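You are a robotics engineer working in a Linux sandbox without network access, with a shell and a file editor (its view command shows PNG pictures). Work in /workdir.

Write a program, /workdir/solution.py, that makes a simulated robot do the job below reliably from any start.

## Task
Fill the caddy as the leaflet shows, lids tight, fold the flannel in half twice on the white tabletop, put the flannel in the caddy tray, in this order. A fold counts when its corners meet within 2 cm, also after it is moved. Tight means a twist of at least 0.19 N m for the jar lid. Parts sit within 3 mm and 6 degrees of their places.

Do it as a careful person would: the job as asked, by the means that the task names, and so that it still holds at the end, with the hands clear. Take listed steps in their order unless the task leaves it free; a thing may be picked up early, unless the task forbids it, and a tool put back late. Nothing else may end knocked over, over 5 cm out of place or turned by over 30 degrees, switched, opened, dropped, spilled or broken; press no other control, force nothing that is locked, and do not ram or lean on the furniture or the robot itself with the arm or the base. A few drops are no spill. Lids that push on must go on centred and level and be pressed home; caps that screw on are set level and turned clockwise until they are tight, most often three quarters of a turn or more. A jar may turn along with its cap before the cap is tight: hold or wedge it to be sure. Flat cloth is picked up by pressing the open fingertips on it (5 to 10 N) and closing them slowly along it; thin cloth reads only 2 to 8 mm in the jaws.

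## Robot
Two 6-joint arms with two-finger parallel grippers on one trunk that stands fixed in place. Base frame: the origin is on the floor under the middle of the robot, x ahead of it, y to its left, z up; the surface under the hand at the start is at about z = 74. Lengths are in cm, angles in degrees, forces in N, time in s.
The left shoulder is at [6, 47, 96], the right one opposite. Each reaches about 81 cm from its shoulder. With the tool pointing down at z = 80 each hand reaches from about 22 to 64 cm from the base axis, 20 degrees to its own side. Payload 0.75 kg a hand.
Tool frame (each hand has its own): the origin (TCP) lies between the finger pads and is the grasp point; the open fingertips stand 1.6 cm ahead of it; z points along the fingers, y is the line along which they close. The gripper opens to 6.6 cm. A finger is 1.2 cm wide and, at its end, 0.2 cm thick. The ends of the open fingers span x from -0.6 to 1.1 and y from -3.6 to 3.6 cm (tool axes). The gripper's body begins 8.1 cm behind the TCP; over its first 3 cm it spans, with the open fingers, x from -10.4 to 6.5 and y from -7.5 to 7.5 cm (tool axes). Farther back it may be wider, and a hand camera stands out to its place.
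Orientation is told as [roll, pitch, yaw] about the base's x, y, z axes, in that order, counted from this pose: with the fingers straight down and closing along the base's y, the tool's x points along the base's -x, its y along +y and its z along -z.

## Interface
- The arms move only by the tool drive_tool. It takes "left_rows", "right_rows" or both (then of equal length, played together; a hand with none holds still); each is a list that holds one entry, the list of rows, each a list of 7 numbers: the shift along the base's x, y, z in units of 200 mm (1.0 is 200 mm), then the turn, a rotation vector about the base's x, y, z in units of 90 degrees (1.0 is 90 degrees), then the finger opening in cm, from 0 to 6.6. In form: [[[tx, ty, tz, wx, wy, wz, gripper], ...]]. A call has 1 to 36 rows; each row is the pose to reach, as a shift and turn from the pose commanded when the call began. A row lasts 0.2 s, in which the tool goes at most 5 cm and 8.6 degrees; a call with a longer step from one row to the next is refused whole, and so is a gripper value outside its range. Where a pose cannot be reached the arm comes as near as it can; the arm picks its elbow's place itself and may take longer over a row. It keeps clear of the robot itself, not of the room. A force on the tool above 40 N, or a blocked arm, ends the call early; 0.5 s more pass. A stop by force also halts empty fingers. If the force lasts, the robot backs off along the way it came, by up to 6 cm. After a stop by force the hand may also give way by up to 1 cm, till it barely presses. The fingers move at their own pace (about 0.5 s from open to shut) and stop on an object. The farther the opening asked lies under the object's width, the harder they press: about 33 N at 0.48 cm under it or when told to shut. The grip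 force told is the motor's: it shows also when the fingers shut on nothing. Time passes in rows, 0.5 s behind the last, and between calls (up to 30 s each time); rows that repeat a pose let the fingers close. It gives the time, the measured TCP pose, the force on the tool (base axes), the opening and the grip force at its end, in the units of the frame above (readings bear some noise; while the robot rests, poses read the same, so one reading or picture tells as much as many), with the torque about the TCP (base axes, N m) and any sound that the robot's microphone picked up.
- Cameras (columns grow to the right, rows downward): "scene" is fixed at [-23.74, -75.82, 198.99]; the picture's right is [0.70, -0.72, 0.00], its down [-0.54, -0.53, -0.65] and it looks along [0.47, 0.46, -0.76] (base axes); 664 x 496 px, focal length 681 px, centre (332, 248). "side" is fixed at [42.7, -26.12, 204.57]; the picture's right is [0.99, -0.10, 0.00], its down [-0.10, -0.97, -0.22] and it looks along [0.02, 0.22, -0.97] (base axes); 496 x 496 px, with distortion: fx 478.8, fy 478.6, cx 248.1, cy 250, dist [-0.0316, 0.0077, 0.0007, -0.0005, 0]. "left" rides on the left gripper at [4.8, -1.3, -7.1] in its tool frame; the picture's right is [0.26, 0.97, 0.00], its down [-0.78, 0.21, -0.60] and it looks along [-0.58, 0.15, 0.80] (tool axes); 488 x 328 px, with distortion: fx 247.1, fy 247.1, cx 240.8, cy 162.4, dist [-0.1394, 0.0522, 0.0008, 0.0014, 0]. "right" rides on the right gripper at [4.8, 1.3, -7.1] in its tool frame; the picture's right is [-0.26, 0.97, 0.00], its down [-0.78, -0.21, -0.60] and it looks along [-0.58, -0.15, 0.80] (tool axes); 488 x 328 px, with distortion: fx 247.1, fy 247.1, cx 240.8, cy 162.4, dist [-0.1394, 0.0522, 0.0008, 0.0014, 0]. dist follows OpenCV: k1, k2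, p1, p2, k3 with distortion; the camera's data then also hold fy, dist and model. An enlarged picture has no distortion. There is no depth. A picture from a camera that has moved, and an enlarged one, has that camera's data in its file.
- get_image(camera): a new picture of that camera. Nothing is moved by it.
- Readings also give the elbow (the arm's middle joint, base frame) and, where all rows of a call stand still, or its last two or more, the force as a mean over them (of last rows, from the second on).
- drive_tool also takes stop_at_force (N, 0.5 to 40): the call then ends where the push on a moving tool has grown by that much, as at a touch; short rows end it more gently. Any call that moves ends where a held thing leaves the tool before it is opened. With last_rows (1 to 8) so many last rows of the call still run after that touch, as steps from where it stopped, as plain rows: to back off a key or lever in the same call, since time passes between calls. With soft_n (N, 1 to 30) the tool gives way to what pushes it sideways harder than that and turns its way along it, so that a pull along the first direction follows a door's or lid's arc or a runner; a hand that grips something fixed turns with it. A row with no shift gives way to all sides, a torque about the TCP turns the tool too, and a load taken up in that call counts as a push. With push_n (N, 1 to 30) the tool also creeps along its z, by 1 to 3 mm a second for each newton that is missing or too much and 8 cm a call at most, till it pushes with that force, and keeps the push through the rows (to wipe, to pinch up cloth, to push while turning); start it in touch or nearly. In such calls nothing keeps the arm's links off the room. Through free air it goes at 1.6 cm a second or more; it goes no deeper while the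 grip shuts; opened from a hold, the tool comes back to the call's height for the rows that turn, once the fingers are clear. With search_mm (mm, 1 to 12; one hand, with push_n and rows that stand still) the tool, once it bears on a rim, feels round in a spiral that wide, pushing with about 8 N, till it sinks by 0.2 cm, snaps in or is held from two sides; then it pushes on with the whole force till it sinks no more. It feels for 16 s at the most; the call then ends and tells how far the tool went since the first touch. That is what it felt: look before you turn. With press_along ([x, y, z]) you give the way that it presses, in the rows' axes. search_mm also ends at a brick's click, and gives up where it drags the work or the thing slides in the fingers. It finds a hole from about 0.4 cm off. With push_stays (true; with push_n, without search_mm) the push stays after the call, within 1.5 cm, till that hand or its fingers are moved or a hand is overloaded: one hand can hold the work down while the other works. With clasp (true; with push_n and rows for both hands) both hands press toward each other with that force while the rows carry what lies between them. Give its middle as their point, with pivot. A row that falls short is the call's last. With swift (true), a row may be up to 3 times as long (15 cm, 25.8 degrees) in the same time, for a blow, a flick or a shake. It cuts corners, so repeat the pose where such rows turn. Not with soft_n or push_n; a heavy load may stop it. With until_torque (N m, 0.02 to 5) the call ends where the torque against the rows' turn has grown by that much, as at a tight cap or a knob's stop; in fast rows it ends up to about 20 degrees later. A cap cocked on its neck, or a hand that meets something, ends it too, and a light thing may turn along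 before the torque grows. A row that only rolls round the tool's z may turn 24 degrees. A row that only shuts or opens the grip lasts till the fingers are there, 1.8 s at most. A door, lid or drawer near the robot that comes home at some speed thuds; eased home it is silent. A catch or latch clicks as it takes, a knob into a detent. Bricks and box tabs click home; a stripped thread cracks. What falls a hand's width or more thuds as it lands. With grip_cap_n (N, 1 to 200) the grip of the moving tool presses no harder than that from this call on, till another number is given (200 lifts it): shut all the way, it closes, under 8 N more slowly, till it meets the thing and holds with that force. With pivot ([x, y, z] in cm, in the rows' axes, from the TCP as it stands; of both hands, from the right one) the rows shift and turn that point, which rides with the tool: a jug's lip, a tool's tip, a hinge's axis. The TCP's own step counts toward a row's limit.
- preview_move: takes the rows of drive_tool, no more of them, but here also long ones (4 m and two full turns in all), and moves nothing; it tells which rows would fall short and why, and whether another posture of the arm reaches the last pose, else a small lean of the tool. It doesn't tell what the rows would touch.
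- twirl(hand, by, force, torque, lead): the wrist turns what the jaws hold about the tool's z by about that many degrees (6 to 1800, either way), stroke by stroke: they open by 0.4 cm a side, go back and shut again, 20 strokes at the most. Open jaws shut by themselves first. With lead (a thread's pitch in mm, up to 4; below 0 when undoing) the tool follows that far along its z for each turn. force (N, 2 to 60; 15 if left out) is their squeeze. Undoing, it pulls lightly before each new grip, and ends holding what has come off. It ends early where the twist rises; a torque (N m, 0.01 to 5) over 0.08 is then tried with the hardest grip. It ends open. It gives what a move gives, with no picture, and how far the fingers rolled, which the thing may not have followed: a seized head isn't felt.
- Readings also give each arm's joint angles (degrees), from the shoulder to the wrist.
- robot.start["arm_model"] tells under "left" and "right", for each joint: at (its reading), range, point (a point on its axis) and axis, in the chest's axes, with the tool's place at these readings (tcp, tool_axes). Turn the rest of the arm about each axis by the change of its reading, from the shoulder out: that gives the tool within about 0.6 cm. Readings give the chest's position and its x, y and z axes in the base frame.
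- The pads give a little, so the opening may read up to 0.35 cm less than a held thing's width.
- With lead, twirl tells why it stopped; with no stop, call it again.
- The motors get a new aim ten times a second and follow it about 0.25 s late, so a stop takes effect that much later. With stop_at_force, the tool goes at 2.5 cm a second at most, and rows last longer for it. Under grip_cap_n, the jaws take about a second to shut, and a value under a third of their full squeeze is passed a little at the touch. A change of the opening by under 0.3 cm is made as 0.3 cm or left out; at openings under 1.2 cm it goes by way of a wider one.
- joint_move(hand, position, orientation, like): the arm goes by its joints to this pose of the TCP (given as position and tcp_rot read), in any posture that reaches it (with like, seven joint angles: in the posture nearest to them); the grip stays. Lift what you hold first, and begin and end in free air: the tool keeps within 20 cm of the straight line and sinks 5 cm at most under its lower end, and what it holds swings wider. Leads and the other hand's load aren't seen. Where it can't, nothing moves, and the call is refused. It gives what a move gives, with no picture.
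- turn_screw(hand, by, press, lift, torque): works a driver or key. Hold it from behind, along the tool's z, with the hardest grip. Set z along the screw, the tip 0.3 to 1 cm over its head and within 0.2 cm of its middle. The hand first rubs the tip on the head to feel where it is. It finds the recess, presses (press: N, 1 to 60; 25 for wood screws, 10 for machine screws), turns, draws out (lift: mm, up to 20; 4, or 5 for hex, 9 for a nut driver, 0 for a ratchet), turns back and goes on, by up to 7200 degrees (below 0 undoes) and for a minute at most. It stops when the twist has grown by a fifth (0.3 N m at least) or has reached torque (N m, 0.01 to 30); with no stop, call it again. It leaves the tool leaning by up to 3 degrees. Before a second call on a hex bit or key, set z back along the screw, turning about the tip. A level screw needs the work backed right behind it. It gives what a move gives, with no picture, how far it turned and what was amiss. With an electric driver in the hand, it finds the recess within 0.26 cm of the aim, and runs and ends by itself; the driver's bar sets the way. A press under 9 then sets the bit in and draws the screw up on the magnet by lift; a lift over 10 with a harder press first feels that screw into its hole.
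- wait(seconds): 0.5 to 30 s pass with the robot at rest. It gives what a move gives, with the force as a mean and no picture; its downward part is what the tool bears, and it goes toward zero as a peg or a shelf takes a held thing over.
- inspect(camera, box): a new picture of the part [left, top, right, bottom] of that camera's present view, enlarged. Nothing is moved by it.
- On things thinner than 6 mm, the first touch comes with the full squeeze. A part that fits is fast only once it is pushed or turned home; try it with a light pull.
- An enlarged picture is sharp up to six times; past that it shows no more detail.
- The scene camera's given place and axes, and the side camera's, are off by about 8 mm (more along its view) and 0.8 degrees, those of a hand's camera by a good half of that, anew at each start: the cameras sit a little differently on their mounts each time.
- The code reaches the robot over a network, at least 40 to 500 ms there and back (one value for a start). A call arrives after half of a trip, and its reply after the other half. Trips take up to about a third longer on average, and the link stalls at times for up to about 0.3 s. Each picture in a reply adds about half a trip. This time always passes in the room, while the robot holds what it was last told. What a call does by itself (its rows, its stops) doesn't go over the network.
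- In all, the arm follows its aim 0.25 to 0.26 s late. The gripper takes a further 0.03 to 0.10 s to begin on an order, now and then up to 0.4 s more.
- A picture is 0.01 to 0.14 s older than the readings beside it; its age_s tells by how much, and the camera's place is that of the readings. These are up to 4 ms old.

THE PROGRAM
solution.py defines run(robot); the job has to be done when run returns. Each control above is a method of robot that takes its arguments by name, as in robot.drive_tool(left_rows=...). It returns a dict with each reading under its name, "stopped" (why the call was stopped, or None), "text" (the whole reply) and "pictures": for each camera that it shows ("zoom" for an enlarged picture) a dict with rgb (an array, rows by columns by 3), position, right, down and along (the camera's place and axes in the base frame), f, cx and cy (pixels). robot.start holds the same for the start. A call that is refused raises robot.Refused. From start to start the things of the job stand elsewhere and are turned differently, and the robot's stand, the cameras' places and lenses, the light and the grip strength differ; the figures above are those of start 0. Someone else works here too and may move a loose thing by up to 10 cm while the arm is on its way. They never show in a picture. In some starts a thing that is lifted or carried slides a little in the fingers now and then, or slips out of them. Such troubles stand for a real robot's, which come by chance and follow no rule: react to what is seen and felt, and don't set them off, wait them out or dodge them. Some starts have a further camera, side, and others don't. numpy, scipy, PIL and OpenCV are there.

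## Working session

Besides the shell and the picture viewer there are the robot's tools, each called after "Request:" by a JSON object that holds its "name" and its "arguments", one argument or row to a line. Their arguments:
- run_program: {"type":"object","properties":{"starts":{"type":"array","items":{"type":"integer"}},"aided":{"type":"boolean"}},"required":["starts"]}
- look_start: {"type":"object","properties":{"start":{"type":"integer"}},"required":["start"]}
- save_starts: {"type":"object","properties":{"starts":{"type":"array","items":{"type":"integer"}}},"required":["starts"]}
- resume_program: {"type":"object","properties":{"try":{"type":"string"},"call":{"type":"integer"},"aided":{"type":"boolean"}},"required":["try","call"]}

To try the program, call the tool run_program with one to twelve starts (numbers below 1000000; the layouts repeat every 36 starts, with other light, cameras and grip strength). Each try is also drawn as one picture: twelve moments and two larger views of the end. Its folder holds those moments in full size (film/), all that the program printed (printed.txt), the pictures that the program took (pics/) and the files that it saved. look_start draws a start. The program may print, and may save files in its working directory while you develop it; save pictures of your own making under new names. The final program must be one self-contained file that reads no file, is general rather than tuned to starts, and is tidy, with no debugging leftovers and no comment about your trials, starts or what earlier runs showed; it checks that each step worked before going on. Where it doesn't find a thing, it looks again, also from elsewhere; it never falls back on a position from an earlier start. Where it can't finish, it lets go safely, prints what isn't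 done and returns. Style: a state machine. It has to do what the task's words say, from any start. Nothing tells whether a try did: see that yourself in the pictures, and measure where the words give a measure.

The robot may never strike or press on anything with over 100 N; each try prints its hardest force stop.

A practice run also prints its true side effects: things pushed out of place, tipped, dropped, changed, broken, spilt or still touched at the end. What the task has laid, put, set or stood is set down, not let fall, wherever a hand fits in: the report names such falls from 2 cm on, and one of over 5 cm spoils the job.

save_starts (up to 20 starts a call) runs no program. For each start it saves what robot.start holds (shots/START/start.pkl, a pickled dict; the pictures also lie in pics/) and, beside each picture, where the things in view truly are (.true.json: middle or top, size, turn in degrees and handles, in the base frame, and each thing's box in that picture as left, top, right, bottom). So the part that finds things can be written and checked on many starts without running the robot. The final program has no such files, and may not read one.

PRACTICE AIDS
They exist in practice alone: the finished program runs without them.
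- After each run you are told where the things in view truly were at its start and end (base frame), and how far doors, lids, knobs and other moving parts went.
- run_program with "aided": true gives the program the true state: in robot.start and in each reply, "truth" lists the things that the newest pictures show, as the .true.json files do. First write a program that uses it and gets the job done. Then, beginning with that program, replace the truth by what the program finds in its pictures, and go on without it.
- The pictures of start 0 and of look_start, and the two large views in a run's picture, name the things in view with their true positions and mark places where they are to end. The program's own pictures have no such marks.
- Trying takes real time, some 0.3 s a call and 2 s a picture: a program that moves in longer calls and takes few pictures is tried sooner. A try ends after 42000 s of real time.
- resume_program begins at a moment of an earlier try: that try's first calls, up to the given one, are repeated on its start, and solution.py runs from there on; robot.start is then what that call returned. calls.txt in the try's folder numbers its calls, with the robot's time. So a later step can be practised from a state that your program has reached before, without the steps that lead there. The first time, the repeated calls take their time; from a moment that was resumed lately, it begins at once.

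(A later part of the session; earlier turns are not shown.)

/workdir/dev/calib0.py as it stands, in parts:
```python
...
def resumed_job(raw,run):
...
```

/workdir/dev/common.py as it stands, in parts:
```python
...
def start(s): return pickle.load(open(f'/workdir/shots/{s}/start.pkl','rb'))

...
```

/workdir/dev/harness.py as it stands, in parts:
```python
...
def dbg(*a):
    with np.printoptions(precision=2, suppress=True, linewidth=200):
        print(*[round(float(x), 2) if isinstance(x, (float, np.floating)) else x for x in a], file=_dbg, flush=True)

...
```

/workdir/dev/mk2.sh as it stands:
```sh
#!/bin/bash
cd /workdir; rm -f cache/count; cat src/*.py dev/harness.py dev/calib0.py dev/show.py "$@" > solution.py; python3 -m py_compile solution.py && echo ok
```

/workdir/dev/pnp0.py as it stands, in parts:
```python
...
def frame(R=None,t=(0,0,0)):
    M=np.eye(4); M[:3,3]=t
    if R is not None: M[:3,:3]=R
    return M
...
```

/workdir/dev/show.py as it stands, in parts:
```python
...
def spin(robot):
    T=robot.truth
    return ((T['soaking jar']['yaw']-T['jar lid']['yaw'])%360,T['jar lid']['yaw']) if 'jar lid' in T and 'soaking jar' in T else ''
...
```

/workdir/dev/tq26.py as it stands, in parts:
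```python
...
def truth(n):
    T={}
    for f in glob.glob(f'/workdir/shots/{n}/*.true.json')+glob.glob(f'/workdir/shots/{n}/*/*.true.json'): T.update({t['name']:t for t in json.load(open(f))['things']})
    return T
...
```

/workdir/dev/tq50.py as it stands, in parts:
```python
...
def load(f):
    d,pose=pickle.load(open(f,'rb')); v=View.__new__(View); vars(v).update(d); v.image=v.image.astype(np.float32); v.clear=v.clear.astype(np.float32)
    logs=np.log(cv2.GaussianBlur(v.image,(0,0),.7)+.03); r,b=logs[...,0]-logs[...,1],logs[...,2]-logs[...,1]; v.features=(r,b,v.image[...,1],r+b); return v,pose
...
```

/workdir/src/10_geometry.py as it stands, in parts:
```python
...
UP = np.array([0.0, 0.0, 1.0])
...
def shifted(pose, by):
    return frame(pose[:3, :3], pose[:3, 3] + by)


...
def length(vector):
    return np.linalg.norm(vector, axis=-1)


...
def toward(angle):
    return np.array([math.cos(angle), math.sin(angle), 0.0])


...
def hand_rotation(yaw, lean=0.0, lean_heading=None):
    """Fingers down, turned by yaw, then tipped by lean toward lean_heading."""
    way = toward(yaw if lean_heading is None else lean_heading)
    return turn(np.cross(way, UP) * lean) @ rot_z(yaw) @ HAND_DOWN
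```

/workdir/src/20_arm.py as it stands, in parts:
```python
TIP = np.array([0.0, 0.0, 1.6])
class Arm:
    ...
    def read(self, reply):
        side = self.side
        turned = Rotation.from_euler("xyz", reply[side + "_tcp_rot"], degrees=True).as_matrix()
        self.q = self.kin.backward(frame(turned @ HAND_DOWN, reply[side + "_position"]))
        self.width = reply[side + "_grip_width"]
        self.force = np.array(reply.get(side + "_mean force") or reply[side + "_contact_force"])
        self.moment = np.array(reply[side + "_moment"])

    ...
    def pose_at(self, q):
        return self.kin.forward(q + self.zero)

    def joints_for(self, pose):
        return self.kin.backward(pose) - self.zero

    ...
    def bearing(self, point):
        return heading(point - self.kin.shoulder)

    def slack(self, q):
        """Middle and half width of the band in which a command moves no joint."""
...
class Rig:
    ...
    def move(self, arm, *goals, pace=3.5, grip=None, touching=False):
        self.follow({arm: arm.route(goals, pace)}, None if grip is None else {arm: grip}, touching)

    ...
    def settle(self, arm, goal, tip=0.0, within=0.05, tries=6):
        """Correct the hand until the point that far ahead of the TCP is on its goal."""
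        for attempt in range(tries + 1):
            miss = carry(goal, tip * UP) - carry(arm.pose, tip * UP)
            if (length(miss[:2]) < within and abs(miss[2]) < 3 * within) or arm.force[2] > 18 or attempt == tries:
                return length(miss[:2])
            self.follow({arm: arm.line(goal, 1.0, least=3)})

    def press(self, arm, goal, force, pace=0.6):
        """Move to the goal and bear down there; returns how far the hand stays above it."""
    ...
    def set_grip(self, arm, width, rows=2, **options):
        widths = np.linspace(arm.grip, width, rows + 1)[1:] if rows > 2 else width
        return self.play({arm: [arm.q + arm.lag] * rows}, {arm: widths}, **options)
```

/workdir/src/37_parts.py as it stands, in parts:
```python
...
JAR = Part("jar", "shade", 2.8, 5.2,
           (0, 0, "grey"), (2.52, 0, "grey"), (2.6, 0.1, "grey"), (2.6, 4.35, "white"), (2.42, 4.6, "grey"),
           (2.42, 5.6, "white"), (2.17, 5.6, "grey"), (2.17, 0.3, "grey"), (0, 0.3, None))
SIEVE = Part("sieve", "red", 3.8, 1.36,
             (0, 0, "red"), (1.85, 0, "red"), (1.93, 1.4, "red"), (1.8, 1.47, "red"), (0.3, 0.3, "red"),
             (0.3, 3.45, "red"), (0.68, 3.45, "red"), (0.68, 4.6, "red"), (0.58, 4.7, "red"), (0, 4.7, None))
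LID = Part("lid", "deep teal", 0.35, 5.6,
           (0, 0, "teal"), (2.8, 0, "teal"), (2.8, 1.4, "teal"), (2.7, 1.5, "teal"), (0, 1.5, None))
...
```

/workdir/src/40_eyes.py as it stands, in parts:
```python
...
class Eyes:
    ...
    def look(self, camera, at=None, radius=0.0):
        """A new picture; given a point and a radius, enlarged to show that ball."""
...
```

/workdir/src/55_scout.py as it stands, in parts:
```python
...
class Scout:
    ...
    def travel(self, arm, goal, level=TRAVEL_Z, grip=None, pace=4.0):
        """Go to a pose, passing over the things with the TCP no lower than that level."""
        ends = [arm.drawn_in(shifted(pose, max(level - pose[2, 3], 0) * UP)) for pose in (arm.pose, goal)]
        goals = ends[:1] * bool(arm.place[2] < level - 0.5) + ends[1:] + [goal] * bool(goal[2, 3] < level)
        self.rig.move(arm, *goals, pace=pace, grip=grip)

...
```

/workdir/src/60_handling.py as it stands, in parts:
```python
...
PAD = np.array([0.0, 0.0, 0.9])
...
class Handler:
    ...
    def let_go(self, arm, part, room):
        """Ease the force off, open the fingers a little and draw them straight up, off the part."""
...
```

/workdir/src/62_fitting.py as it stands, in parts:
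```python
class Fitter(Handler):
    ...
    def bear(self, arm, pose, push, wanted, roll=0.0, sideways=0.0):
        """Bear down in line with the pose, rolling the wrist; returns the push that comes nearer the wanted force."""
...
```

```bash
cd /workdir && grep -lE "twirl|until_torque|turn_lid|tighten" dev/*.py | tr '\n' ' '; ls *.md notes* 2>/dev/null; grep -n "def resumed_job" -A22 dev/*.py | cut -c1-220; grep -n "def counter" -A6 dev/*.py | cut -c1-200; grep -nE "^(JAR|LID|SIEVE|CAP) " -A3 src/37_parts.py
cat > dev/tq54.py <<'E'
"""call numbers of the lid strokes"""
import pickle,sys,glob,numpy as np
for d in sorted(sum((glob.glob('runs/%s*'%r) for r in sys.argv[1:]),[])):
    f=open(d+'/log.pkl','rb'); ks=[]
    try:
        while True:
            k,name,a,e=pickle.load(f)
            r=a.get('right_rows')
            if r and len(r[0])<=6 and 'right_position' in e and e['right_position'][2]<84 and abs(abs(r[0][-1][5])*90-24)<2.5: ks.append(k)
    except EOFError: pass
    g=np.split(ks,np.where(np.diff(ks)>1)[0]+1); print(d,[(int(x[0]),int(x[-1])) for x in g if len(x)>1])
E
python3 dev/tq54.py 198
```

```text
dev/exp99.py NOTES.md
dev/calib0.py:16:def resumed_job(raw,run):
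dev/calib0.py-17-    robot=Logged(raw); now=robot.start; robot.start=_pk.load(open('/workdir/runs/%s/log.pkl'%run,'rb'))[3]
dev/calib0.py-18-    for c,p in robot.start['pictures'].items():
dev/calib0.py-19-        f='/workdir/runs/%s/pics/000_%s.png'%(run,c)
dev/calib0.py-20-        p['rgb']=cv2.imread(f)[:,:,::-1] if _os.path.exists(f) else _pk.load(open('/workdir/shots/%s/start.pkl'%run.split('start')[1],'rb'))['pictures'][c]['rgb']
dev/calib0.py-21-    job=Job(robot); cached_calibration(robot,job.rig,job.eyes,job.scout); job.calibrated=True
dev/calib0.py-22-    for a in job.rig.arms: a.read(now); a.lag=a.slack(a.q)[0]; a.grip=min(a.width,6.6)
dev/calib0.py-23-    return robot,job
dev/calib0.py:11:def counter():
dev/calib0.py-12-    f='/workdir/cache/count'; import fcntl
dev/calib0.py-13-    with open(f,'a+') as h:
dev/calib0.py-14-        fcntl.flock(h,fcntl.LOCK_EX); h.seek(0); n=len(h.read()); h.write('x')
dev/calib0.py-15-    return n
dev/calib0.py-16-def resumed_job(raw,run):
dev/calib0.py-17-    robot=Logged(raw); now=robot.start; robot.start=_pk.load(open('/workdir/runs/%s/log.pkl'%run,'rb'))[3]
84:JAR = Part("jar", "shade", 2.8, 5.2,
85-           (0, 0, "grey"), (2.52, 0, "grey"), (2.6, 0.1, "grey"), (2.6, 4.35, "white"), (2.42, 4.6, "grey"),
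86-           (2.42, 5.6, "white"), (2.17, 5.6, "grey"), (2.17, 0.3, "grey"), (0, 0.3, None))
87:SIEVE = Part("sieve", "red", 3.8, 1.36,
88-             (0, 0, "red"), (1.85, 0, "red"), (1.93, 1.4, "red"), (1.8, 1.47, "red"), (0.3, 0.3, "red"),
89-             (0.3, 3.45, "red"), (0.68, 3.45, "red"), (0.68, 4.6, "red"), (0.58, 4.7, "red"), (0, 4.7, None))
90:LID = Part("lid", "deep teal", 0.35, 5.6,
91-           (0, 0, "teal"), (2.8, 0, "teal"), (2.8, 1.4, "teal"), (2.7, 1.5, "teal"), (0, 1.5, None))
92-BOTTLE = Part("bottle", "deep blue", 4.6, 3.2,
93-              (0, 0, "blue"), (1.5, 0, "blue"), (1.6, 0.12, "blue"), (1.6, 2.9, None), (1.6, 5.9, "blue"),
--
96:CAP = Part("cap", "deep yellow", 0.45, 2.2,
97-           (0, 0, "yellow"), (1.1, 0, "yellow"), (1.1, 1.78, "yellow"), (0.98, 1.9, "yellow"), (0, 1.9, None))
98-LOUPE = Part("loupe", "black", 3.2, 4.1,
99-             (0, 0, "slate"), (1.5, 0, "slate"), (1.5, 1.75, None), (1.5, 2.25, "slate"), (1.52, 2.4, "slate"),
runs/198_start10035 [(194, 199), (208, 220), (226, 238), (246, 254), (262, 267)]
runs/198_start10039 [(205, 210), (219, 231), (238, 246), (258, 261), (266, 271)]
runs/198_start10053 [(254, 259), (267, 279), (285, 293), (300, 301), (307, 309), (315, 317)]
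runs/198_start10058 [(254, 259), (267, 279), (287, 298), (306, 310), (317, 322), (327, 332)]
runs/198_start10061 [(196, 201), (211, 223), (229, 235), (237, 239), (249, 253)]
runs/198_start10076 [(215, 220), (229, 241), (249, 261), (267, 275)]
runs/198_start10082 [(198, 203), (212, 224), (231, 243), (249, 255), (263, 271)]
runs/198_start10101 [(164, 169), (179, 191), (199, 204), (206, 210), (218, 223), (228, 236)]
runs/198_start10102 [(195, 200), (208, 220), (226, 238), (244, 248), (255, 259), (265, 269)]
runs/198_start3603 [(186, 191), (201, 213), (220, 231), (240, 248), (254, 262), (268, 274)]
```

```bash
cd /workdir; ls dev | tr '\n' ' '; ls -R dev/old 2>/dev/null | head -5; cat dev/calib0.py | head -10 | cut -c1-250
```

```text
c2.sh calib0.py calls.py cl0.py cl1.py cl10.py cl11.py cl12.py cl13.py cl14.py cl15.py cl16.py cl17.py cl18.py cl19.py cl2.py cl3.py cl4.py cl5.py cl6.py cl7.py cl8.py cl9.py common.py cs.sh dr.sh dry.py ed.py exp1.py exp10.py exp100.py exp11.py exp12.py exp13.py exp14.py exp15.py exp16.py exp17.py exp18.py exp19.py exp2.py exp20.py exp21.py exp22.py exp23.py exp24.py exp25.py exp26.py exp27.py exp28.py exp29.py exp3.py exp30.py exp31.py exp32.py exp33.py exp34.py exp35.py exp36.py exp37.py exp38.py exp39.py exp4.py exp40.py exp41.py exp42.py exp43.py exp44.py exp45.py exp46.py exp47.py exp48.py exp49.py exp5.py exp50.py exp51.py exp52.py exp53.py exp54.py exp55.py exp56.py exp57.py exp58.py exp59.py exp6.py exp60.py exp61.py exp62.py exp63.py exp64.py exp65.py exp66.py exp67.py exp68.py exp69.py exp7.py exp70.py exp71.py exp72.py exp73.py exp74.py exp75.py exp76.py exp77.py exp78.py exp79.py exp8.py exp80.py exp81.py exp82.py exp83.py exp84.py exp85.py exp86.py exp87.py exp88.py exp89.py exp9.py exp90.py exp91.py exp92.py exp93.py exp94.py exp95.py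 exp96.py exp97.py exp98.py exp99.py exp_base.py f2.py f2.sh f3.py f4.py f5.py f6.sh final.sh fl.py grid.sh harness.py kin0.py l.sh lay.py lib.py mk.sh mk2.sh mock.py mont.py pc.py pk.py pkv.py pm.sh pnp0.py rect.py replay.py roll.py row.sh rs.py s1.sh s2.py s3.py show.py st.sh sub.py sum.sh t1.py t10.py t2.py t3.py t4.py t5.py t6.py t7.py t8.py t9.py tail.py tb.py tb1.py tb2.py tb3.py tc1.py tf.py tf2.py tl1.py tl2.py tp.py tq.py tq10.py tq11.py tq12.py tq13.py tq14.py tq15.py tq16.py tq17.py tq18.py tq19.py tq2.py tq20.py tq21.py tq22.py tq23.py tq24.py tq25.py tq26.py tq27.py tq28.py tq29.py tq3.py tq30.py tq31.py tq32.py tq33.py tq34.py tq35.py tq36.py tq37.py tq38.py tq39.py tq4.py tq40.py tq41.py tq42.py tq43.py tq44.py tq45.py tq46.py tq47.py tq48.py tq49.py tq5.py tq50.py tq51.py tq52.py tq53.py tq54.py tq6.py tq7.py tq8.py tq9.py tr2.py tr3.py trace.py ts.py def cached_calibration(robot,rig,eyes,scout):
    key='/workdir/cache/c2_'+'_'.join(str(v) for v in robot.start['left_position']+robot.start['right_position'])
    if _os.path.exists(key):
        eyes.errors,eyes.caddy=_pk.load(open(key,'rb'))
        for arm,errors in zip(rig.arms,eyes.errors.reshape(2,12)): arm.zero,arm.mount=np.radians(errors[:6]),arm.given_mount@nudge(errors[6:])
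    else:
        for k in range(3):
            try: scout.calibrate(); break
            except Trouble as e: dbg('TROUBLE',e)
        _pk.dump((eyes.errors,eyes.caddy),open(key,'wb'))
```

```bash
cd /workdir && cat > dev/exp101.py <<'E'
PLAIN={'198_start10053':(285,293),'198_start10102':(226,238),'198_start10076':(249,261),'198_start10039':(238,246),'198_start3603':(220,231),'198_start10058':(287,298),'198_start10101':(199,210),'198_start10035':(226,238)}
def resumed_lid(raw):
    best=[]
    for run,(a,b) in PLAIN.items():
        f=open('/workdir/runs/%s/log.pkl'%run,'rb'); E={}
        while b not in E:
            k,name,_,e=_pk.load(f); E[k]=e
        best.append((length(np.array(E[b]['right_position'])-raw.start['right_position']),run,E[a-2]))
    _,run,e=min(best,key=lambda x:x[0]); robot,job=resumed_job(raw,run); R=job.rig.right; q=R.q; R.read(e)
    job.fitter.on_top=frame(hand_rotation(0.),R.tip+0.6*UP); R.read(raw.start); job.bench.seated=[JAR,SIEVE,LID]; R.grip=4.1
    job.rig.move(R,shifted(R.pose,2.5*UP),pace=1.0); R.lag=R.slack(R.q)[0]; job.rig.move(R,shifted(R.pose,0.5*UP),pace=1.0); job.eyes.look('scene')
    dbg('FROM',run,spin(robot),robot.truth['caddy']['centre'],robot.truth['caddy']['yaw']); return robot,job
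def wrench(F,down,wedge,steps=4):
    rig,arm=F.rig,F.rig.right; aside=toward(arm.bearing(F.on_top[:3,3])+math.pi/2)
    top=arm.pose_at(np.append(arm.joints_for(F.on_top)[:5],math.radians(-60))); begin=shifted(top,-1.15*UP)
    F.scout.travel(arm,shifted(top,1.5*UP),top[2,3]+1.5,grip=6.6); rig.settle(arm,shifted(top,0.6*UP),TIP[2],0.06,4)
    rig.move(arm,begin,pace=0.6); rig.settle(arm,begin,PAD[2],0.06,3); rig.set_grip(arm,5.3,4); rig.set_grip(arm,0.0)
    dbg('GRIP',down,wedge,arm.width,arm.place-begin[:3,3],arm.force); push,sideways=1.4*down,wedge
    for step in range(steps+2):
        push=F.bear(arm,begin,push,down,F.ROLL*(step>1),sideways)
        sideways=np.clip(sideways+0.8*(wedge+arm.force@aside),0,3*wedge)
    F.let_go(arm,LID,0.5); c=rig.robot.truth['caddy']; dbg('END',spin(rig.robot),c['centre'],c['yaw'],rig.robot.truth['jar lid']['centre'])
def main(raw):
    robot,job=resumed_lid(raw)
    for down,wedge in ((20,0),(20,7),(22,11)): wrench(job.fitter,down,wedge)
E
dev/mk2.sh dev/exp101.py
```

```text
ok
```

Request:
{"name": "resume_program", "arguments": {
  "try": "198_start10053",
  "call": 293,
  "aided": true
}}

```text
start 10053: the program ran to its end; ended at 687 s after 58 calls; force stops 0; side effects: none; picture: runs/199_start10053/film.png
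truly, at the start (base frame, cm): caddy middle [43.2, -30.4, 75.5], turned 68.0 degrees; soaking jar middle [34.2, 50.7, 76.8], turned 84.0 degrees; ring sieve middle [27.1, 32.4, 76.3], turned 25.0 degrees; silver wash bottle middle [51.3, 29.2, 78.5], turned 100.0 degrees; eye loupe middle [50.8, 36.3, 76.2], turned -110.0 degrees; ring brush middle [46.6, 45.5, 78.5], turned -60.0 degrees; jar lid middle [34.0, 21.7, 74.7], turned -101.0 degrees; bottle cap middle [27.4, 21.3, 75.0], turned 179.0 degrees; flannel middle [48.2, 4.5, 74.2], its own corners [[31.9, 17.2, 74.1], [34.9, -11.2, 74.3], [64.5, -8.3, 74.1], [61.6, 20.2, 74.1]], 96% lying open; white tabletop top [56.2, 7.5, 74.0], turned -90.0 degrees; caddy tray top [38.9, -28.7, 74.8], turned 68.0 degrees
truly, at the end (base frame, cm): caddy middle [43.2, -30.4, 75.5], turned 68.0 degrees; soaking jar middle [50.1, -39.9, 77.6], turned -39.0 degrees; ring sieve middle [50.0, -40.0, 77.5], turned -43.0 degrees; silver wash bottle middle [51.3, 29.2, 78.5], turned 100.0 degrees; eye loupe middle [50.8, 36.3, 76.2], turned -110.0 degrees; ring brush middle [46.6, 45.5, 78.5], turned -60.0 degrees; jar lid middle [50.1, -39.9, 80.0], turned 25.0 degrees; bottle cap middle [27.4, 21.3, 75.0], turned 179.0 degrees; flannel middle [48.2, 4.5, 74.2], its own corners [[31.9, 17.2, 74.1], [34.9, -11.2, 74.3], [64.5, -8.3, 74.1], [61.6, 20.2, 74.1]], 96% lying open; white tabletop top [56.2, 7.5, 74.0], turned -90.0 degrees; caddy tray top [38.9, -28.7, 74.8], turned 68.0 degrees; leaflet middle [75.0, -11.6, 87.3], turned -91.0 degrees
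```

```bash
cd /workdir; cut -c1-170 runs/199_start10053/debug.txt
```

```text
FROM 198_start10053 (297.0, -67.0) [43.2, -30.4, 75.5] 68.0
GRIP 20 0 5.52 [-0.02 -0.    0.18] [ 5.49  0.89 -0.03]
bear 28.0 0.0 tau -0.02 [-3.23 -0.61 14.44] [-0.05 -0.02  0.15]  (296.0, -66.0)
bear 30.78 0.0 tau 0.02 [-0.8   0.09 17.28] [-0.05 -0.02  0.15]  (296.0, -66.0)
bear 32.14 24.0 tau 0.19 [-0.1 -1.  18.1] [-0.05 -0.03  0.15]  (296.0, -89.0)
bear 33.09 24.0 tau 0.16 [-4.5 -0.6 17.3] [-0.06  0.04  0.15]  (296.0, -112.0)
bear 34.44 24.0 tau 0.14 [ 1.3 -0.5 18.5] [-0.06  0.07  0.14]  (296.0, -134.0)
bear 35.19 24.0 tau 0.21 [-3.9 -0.2 18.2] [-0.07  0.1   0.12]  (296.0, -157.0)
END (296.0, -157.0) [43.2, -30.4, 75.5] 68.0 [50.1, -40.1, 80.0]
GRIP 20 7 5.52 [0.1  0.13 0.02] [ 0.39 -0.18 -0.19]
bear 28.0 0.0 tau 0.05 [ 1.9  -1.01 15.62] [0.09 0.13 0.  ]  (296.0, -157.0)
bear 30.19 0.0 tau 0.04 [ 1.69 -2.22 18.3 ] [ 0.09  0.14 -0.01]  (296.0, -157.0)
bear 31.04 24.0 tau 0.23 [ 1.6 -3.  18.3] [ 0.02  0.18 -0.03]  (296.0, -179.0)
bear 31.89 24.0 tau 0.23 [-3.1 -3.5 18.2] [-0.04  0.2  -0.08]  (296.0, 159.0)
bear 32.79 24.0 tau 0.24 [-2.8 -4.5 17. ] [-0.06  0.18 -0.11]  (296.0, 137.0)
bear 34.29 24.0 tau 0.26 [-3.6 -4.5 17.5] [-0.1   0.19 -0.28]  (297.0, 117.0)
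END (296.0, 117.0) [43.2, -30.4, 75.5] 68.0 [50.0, -40.0, 80.0]
GRIP 22 11 5.54 [ 0.08 -0.11  0.21] [8.16 1.34 0.17]
bear 30.8 0.0 tau 0.09 [ 4.47 -1.74 13.23] [-0.03 -0.02  0.15]  (297.0, 116.0)
bear 35.18 0.0 tau 0.1 [ 0.75 -4.29 18.27] [-0.05 -0.02  0.12]  (296.0, 116.0)
bear 37.05 24.0 tau 0.26 [-7.1 -6.1 21.1] [-0.16 -0.    0.03]  (297.0, 93.0)
bear 37.5 24.0 tau 0.29 [-4.8 -8.5 21.4] [-0.18  0.07 -0.11]  (296.0, 71.0)
bear 37.8 24.0 tau 0.19 [-2.6 -7.4 20.7] [-0.21  0.17 -0.26]  (296.0, 48.0)
bear 38.45 24.0 tau 0.2 [ 0.6 -6.3 20.3] [-0.26  0.25 -0.54]  (296.0, 25.0)
END (296.0, 25.0) [43.2, -30.4, 75.5] 68.0 [50.1, -39.9, 80.0]
```

```bash
cd /workdir && for s in 10035 10039 10058 10061 10076 10082 10101 10102 3603; do echo $s; grep -E "^bear.* 24.0 tau|WEDGE" runs/198_start$s/debug.txt | python3 -c "
import sys,re
L=sys.stdin.read().splitlines(); R=[]
for l in L:
    if l.startswith('WEDGE'): R.append(None); continue
    R.append([float(x) for x in re.findall(r'-?\d+\.?\d*',l)])
k=R.index(None); s=max(i for i in range(k) if R[i][0]==38.0)
print(' '.join('|' if r is None else ('>>' if i==s else '')+'(%.2f %.0f %.0f;%.1f %.1f;%d)'%(r[2],r[4],r[5],r[6],r[7],r[9]) for i,r in enumerate(R) if s-3<=i<=k))
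"; done
cat > dev/exp102.py <<'E'
def stroke(F,steps,wedge,push=50.0,wanted=31.0):
    rig,arm=F.rig,F.rig.right; aside=toward(arm.bearing(F.on_top[:3,3])+math.pi/2); sideways=wedge
    begin=arm.pose_at(np.append(arm.joints_for(F.on_top)[:5],math.radians(-160)))
    F.scout.travel(arm,shifted(begin,1.5*UP),begin[2,3]+1.5,grip=4.1); rig.settle(arm,shifted(begin,1.0*UP),TIP[2],0.08,3); rig.press(arm,begin,10.0)
    dbg('STROKE',wedge); F.bear(arm,begin,35.0,wanted); push=F.bear(arm,begin,push,wanted)
    for step in range(steps):
        push=F.bear(arm,begin,push,wanted,F.ROLL,sideways)
        sideways=np.clip(sideways+0.8*(wedge+arm.force@aside),-3*abs(wedge),3*abs(wedge))
        if length((arm.place-begin[:3,3])[:2])>0.9: break
    rig.move(arm,shifted(arm.pose,1.2*UP),pace=1.0); c=rig.robot.truth['caddy']; dbg('END',spin(rig.robot),c['centre'],c['yaw'])
def main(raw):
    robot,job=resumed_lid(raw)
    for wedge in (-9,9): stroke(job.fitter,8,wedge)
E
dev/mk2.sh dev/exp101.py dev/exp102.py
```

```text
10035
(0.21 -2 30;-0.0 0.0;295) (0.24 -2 29;-0.0 0.1;294) (0.24 -2 29;-0.0 0.1;295) >>(0.19 -4 20;0.0 0.1;295) (0.14 -5 21;0.0 0.1;294) (0.22 -5 25;0.1 0.1;295) (0.22 -4 24;0.0 0.1;295) (0.26 -3 24;0.1 0.4;294) (0.32 -0 25;0.3 0.5;295) (0.28 -5 23;0.6 0.2;298) (0.34 -1 23;0.6 -0.1;298) (0.23 -8 24;0.6 -0.3;297) |
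10039
(0.33 1 30;0.1 0.2;26) (0.27 1 29;0.1 0.2;27) (0.27 1 29;0.1 0.1;27) >>(0.25 -1 21;-0.0 0.1;27) (0.27 -4 21;-0.1 0.1;26) (0.25 -2 24;-0.1 0.6;27) (0.30 -2 24;-0.0 0.9;27) |
10058
(0.29 -0 29;-0.5 0.6;42) (0.37 -1 26;-0.4 0.6;42) (0.43 6 28;-0.1 0.7;44) >>(0.23 -4 20;-0.0 0.1;44) (0.29 -5 22;-0.1 0.1;43) (0.30 -6 23;-0.1 0.1;44) (0.43 -1 27;-0.0 0.1;44) (0.47 -4 26;0.1 0.1;44) |
10061
(0.30 -0 28;-0.2 0.1;291) (0.34 -1 28;-0.2 0.1;292) (0.26 -1 28;-0.2 0.0;291) >>(0.21 0 20;-0.0 0.0;291) (0.22 -3 23;-0.0 0.0;292) (0.19 -3 24;-0.1 0.1;291) (0.36 -3 25;-0.1 0.1;291) (0.47 -4 27;-0.1 0.1;292) |
10076
(0.24 2 28;0.1 0.1;114) (0.19 1 24;0.1 0.1;115) (0.25 1 28;0.1 0.1;114) >>(0.14 -2 20;-0.0 0.0;114) (0.25 -2 24;-0.1 0.1;115) (0.12 -2 26;-0.1 0.2;114) (0.27 -3 27;-0.1 0.2;114) (0.31 -2 25;0.1 0.4;114) (0.27 -4 23;0.2 0.4;115) (0.26 -3 24;0.3 0.3;114) (0.37 -4 25;0.4 0.1;115) (0.40 -6 27;0.3 -0.1;114) |
10082
(0.26 0 29;-0.1 0.1;276) (0.26 0 29;-0.1 0.1;276) (0.21 -2 24;-0.1 0.1;276) >>(0.22 -0 23;0.0 0.0;276) (0.26 -3 24;-0.0 0.0;276) (0.33 -3 27;-0.1 0.1;276) (0.35 -4 27;-0.1 0.1;279) (0.25 -4 25;0.0 0.4;280) (0.29 -4 20;0.4 0.5;280) (0.29 -3 23;0.5 0.3;280) (0.18 -4 24;0.6 -0.0;280) (0.31 -8 26;0.6 -0.3;280) |
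10101
(0.26 1 28;-0.1 0.0;233) (0.31 1 28;-0.1 0.0;232) (0.32 0 32;-0.0 0.1;232) >>(0.26 -0 20;0.1 0.0;232) (0.30 -4 24;0.0 0.0;232) (0.31 -4 25;0.0 -0.0;232) (0.30 -5 29;0.0 0.0;232) (0.27 -4 28;-0.0 0.0;232) (0.54 -7 29;-0.1 0.0;234) |
10102
(0.31 -0 28;0.1 0.0;135) (0.30 1 30;0.1 -0.0;135) (0.28 0 31;0.1 0.0;135) >>(0.18 0 21;-0.0 0.0;135) (0.25 -3 22;-0.1 0.0;134) (0.17 -4 23;-0.1 0.1;135) (0.33 -4 26;-0.0 0.2;135) (0.34 -4 24;0.1 0.5;135) (0.46 -3 22;0.4 0.7;135) (0.36 -4 23;0.4 0.4;136) |
3603
(0.28 0 27;-0.2 0.2;325) (0.26 1 29;-0.1 0.2;326) (0.28 -2 28;-0.1 0.1;326) >>(0.14 -0 22;-0.1 0.1;326) (0.10 -4 25;-0.1 0.1;326) (0.29 -5 28;-0.1 0.1;327) (0.38 -6 29;-0.1 0.1;329) (0.30 -4 27;-0.1 0.2;330) (0.27 -4 22;0.0 0.3;330) (0.27 -5 24;0.1 0.2;330) (0.33 -5 24;0.2 0.1;330) (0.29 -5 27;0.2 -0.1;330) |
ok
```

Request:
{"name": "resume_program", "arguments": {
  "try": "198_start10053",
  "call": 293,
  "aided": true
}}

```text
start 10053: the program ran to its end; ended at 646 s after 31 calls; force stops 0; side effects: none; picture: runs/200_start10053/film.png
truly, at the start (base frame, cm): caddy middle [43.2, -30.4, 75.5], turned 68.0 degrees; soaking jar middle [34.2, 50.7, 76.8], turned 84.0 degrees; ring sieve middle [27.1, 32.4, 76.3], turned 25.0 degrees; silver wash bottle middle [51.3, 29.2, 78.5], turned 100.0 degrees; eye loupe middle [50.8, 36.3, 76.2], turned -110.0 degrees; ring brush middle [46.6, 45.5, 78.5], turned -60.0 degrees; jar lid middle [34.0, 21.7, 74.7], turned -101.0 degrees; bottle cap middle [27.4, 21.3, 75.0], turned 179.0 degrees; flannel middle [48.2, 4.5, 74.2], its own corners [[31.9, 17.2, 74.1], [34.9, -11.2, 74.3], [64.5, -8.3, 74.1], [61.6, 20.2, 74.1]], 96% lying open; white tabletop top [56.2, 7.5, 74.0], turned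 -90.0 degrees; caddy tray top [38.9, -28.7, 74.8], turned 68.0 degrees
truly, at the end (base frame, cm): caddy middle [43.2, -30.4, 75.5], turned 68.0 degrees; soaking jar middle [50.0, -40.0, 77.6], turned -16.0 degrees; silver wash bottle middle [51.3, 29.2, 78.5], turned 100.0 degrees; eye loupe middle [50.8, 36.3, 76.2], turned -110.0 degrees; ring brush middle [46.6, 45.5, 78.5], turned -60.0 degrees; jar lid middle [50.0, -40.0, 80.0], turned 44.0 degrees; bottle cap middle [27.4, 21.3, 75.0], turned 179.0 degrees; flannel middle [48.2, 4.5, 74.2], its own corners [[31.9, 17.2, 74.1], [34.9, -11.2, 74.3], [64.5, -8.3, 74.1], [61.6, 20.2, 74.1]], 96% lying open; white tabletop top [56.2, 7.5, 74.0], turned -90.0 degrees; caddy tray top [38.9, -28.7, 74.8], turned 68.0 degrees; leaflet middle [75.0, -11.6, 87.3], turned -91.0 degrees
```

```bash
cd /workdir; cut -c1-170 runs/200_start10053/debug.txt
```

```text
FROM 198_start10053 (297.0, -67.0) [43.2, -30.4, 75.5] 68.0
STROKE -9
bear 35.0 0.0 tau 0.01 [ 1.19  0.07 16.59] [0.06 0.08 0.07]  (297.0, -67.0)
bear 50.0 0.0 tau -0.01 [ 5.31  0.94 26.65] [0.07 0.06 0.06]  (296.0, -66.0)
bear 52.17 24.0 tau 0.24 [ 2.5  1.9 28.7] [ 0.06 -0.02  0.06]  (297.0, -89.0)
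bear 53.32 24.0 tau 0.22 [-1.1  2.2 28.4] [ 0.1  -0.12  0.09]  (297.0, -111.0)
bear 54.62 24.0 tau 0.22 [-3.7  2.4 30. ] [ 0.05 -0.11  0.09]  (296.0, -132.0)
bear 55.12 24.0 tau 0.22 [-6.4  2.  30.9] [ 0.01 -0.48  0.07]  (296.0, -144.0)
bear 55.17 24.0 tau 0.37 [-9.5 -0.1 35.7] [-0.23 -0.99  0.05]  (300.0, -150.0)
END (300.0, -150.0) [43.2, -30.4, 75.5] 68.0
STROKE 9
bear 35.0 0.0 tau 0.02 [ 2.2   0.68 18.46] [0.12 0.08 0.07]  (300.0, -150.0)
bear 50.0 0.0 tau -0.05 [-1.67 -0.29 25.7 ] [0.08 0.08 0.08]  (300.0, -150.0)
bear 52.65 24.0 tau 0.22 [-0.7 -2.4 30.9] [0.08 0.13 0.08]  (300.0, -172.0)
bear 52.7 24.0 tau 0.26 [-1.5 -3.2 31.3] [0.05 0.13 0.09]  (301.0, 165.0)
bear 52.55 24.0 tau 0.38 [ 1.6 -4.8 32.2] [0.06 0.1  0.08]  (300.0, 144.0)
bear 51.95 24.0 tau 0.34 [-2.6 -6.1 29.3] [0.02 0.1  0.06]  (301.0, 121.0)
bear 52.8 24.0 tau 0.33 [-5.  -5.6 27. ] [0.02 0.15 0.07]  (300.0, 101.0)
bear 54.8 24.0 tau 0.32 [-4.8 -6.2 26.4] [0.17 0.28 0.07]  (301.0, 86.0)
bear 56.7 24.0 tau 0.38 [-1.  -6.5 28.4] [0.29 0.15 0.11]  (300.0, 67.0)
bear 56.7 24.0 tau 0.39 [-2.9 -7.6 27.2] [ 0.26 -0.    0.09]  (300.0, 45.0)
END (300.0, 44.0) [43.2, -30.4, 75.5] 68.0
```

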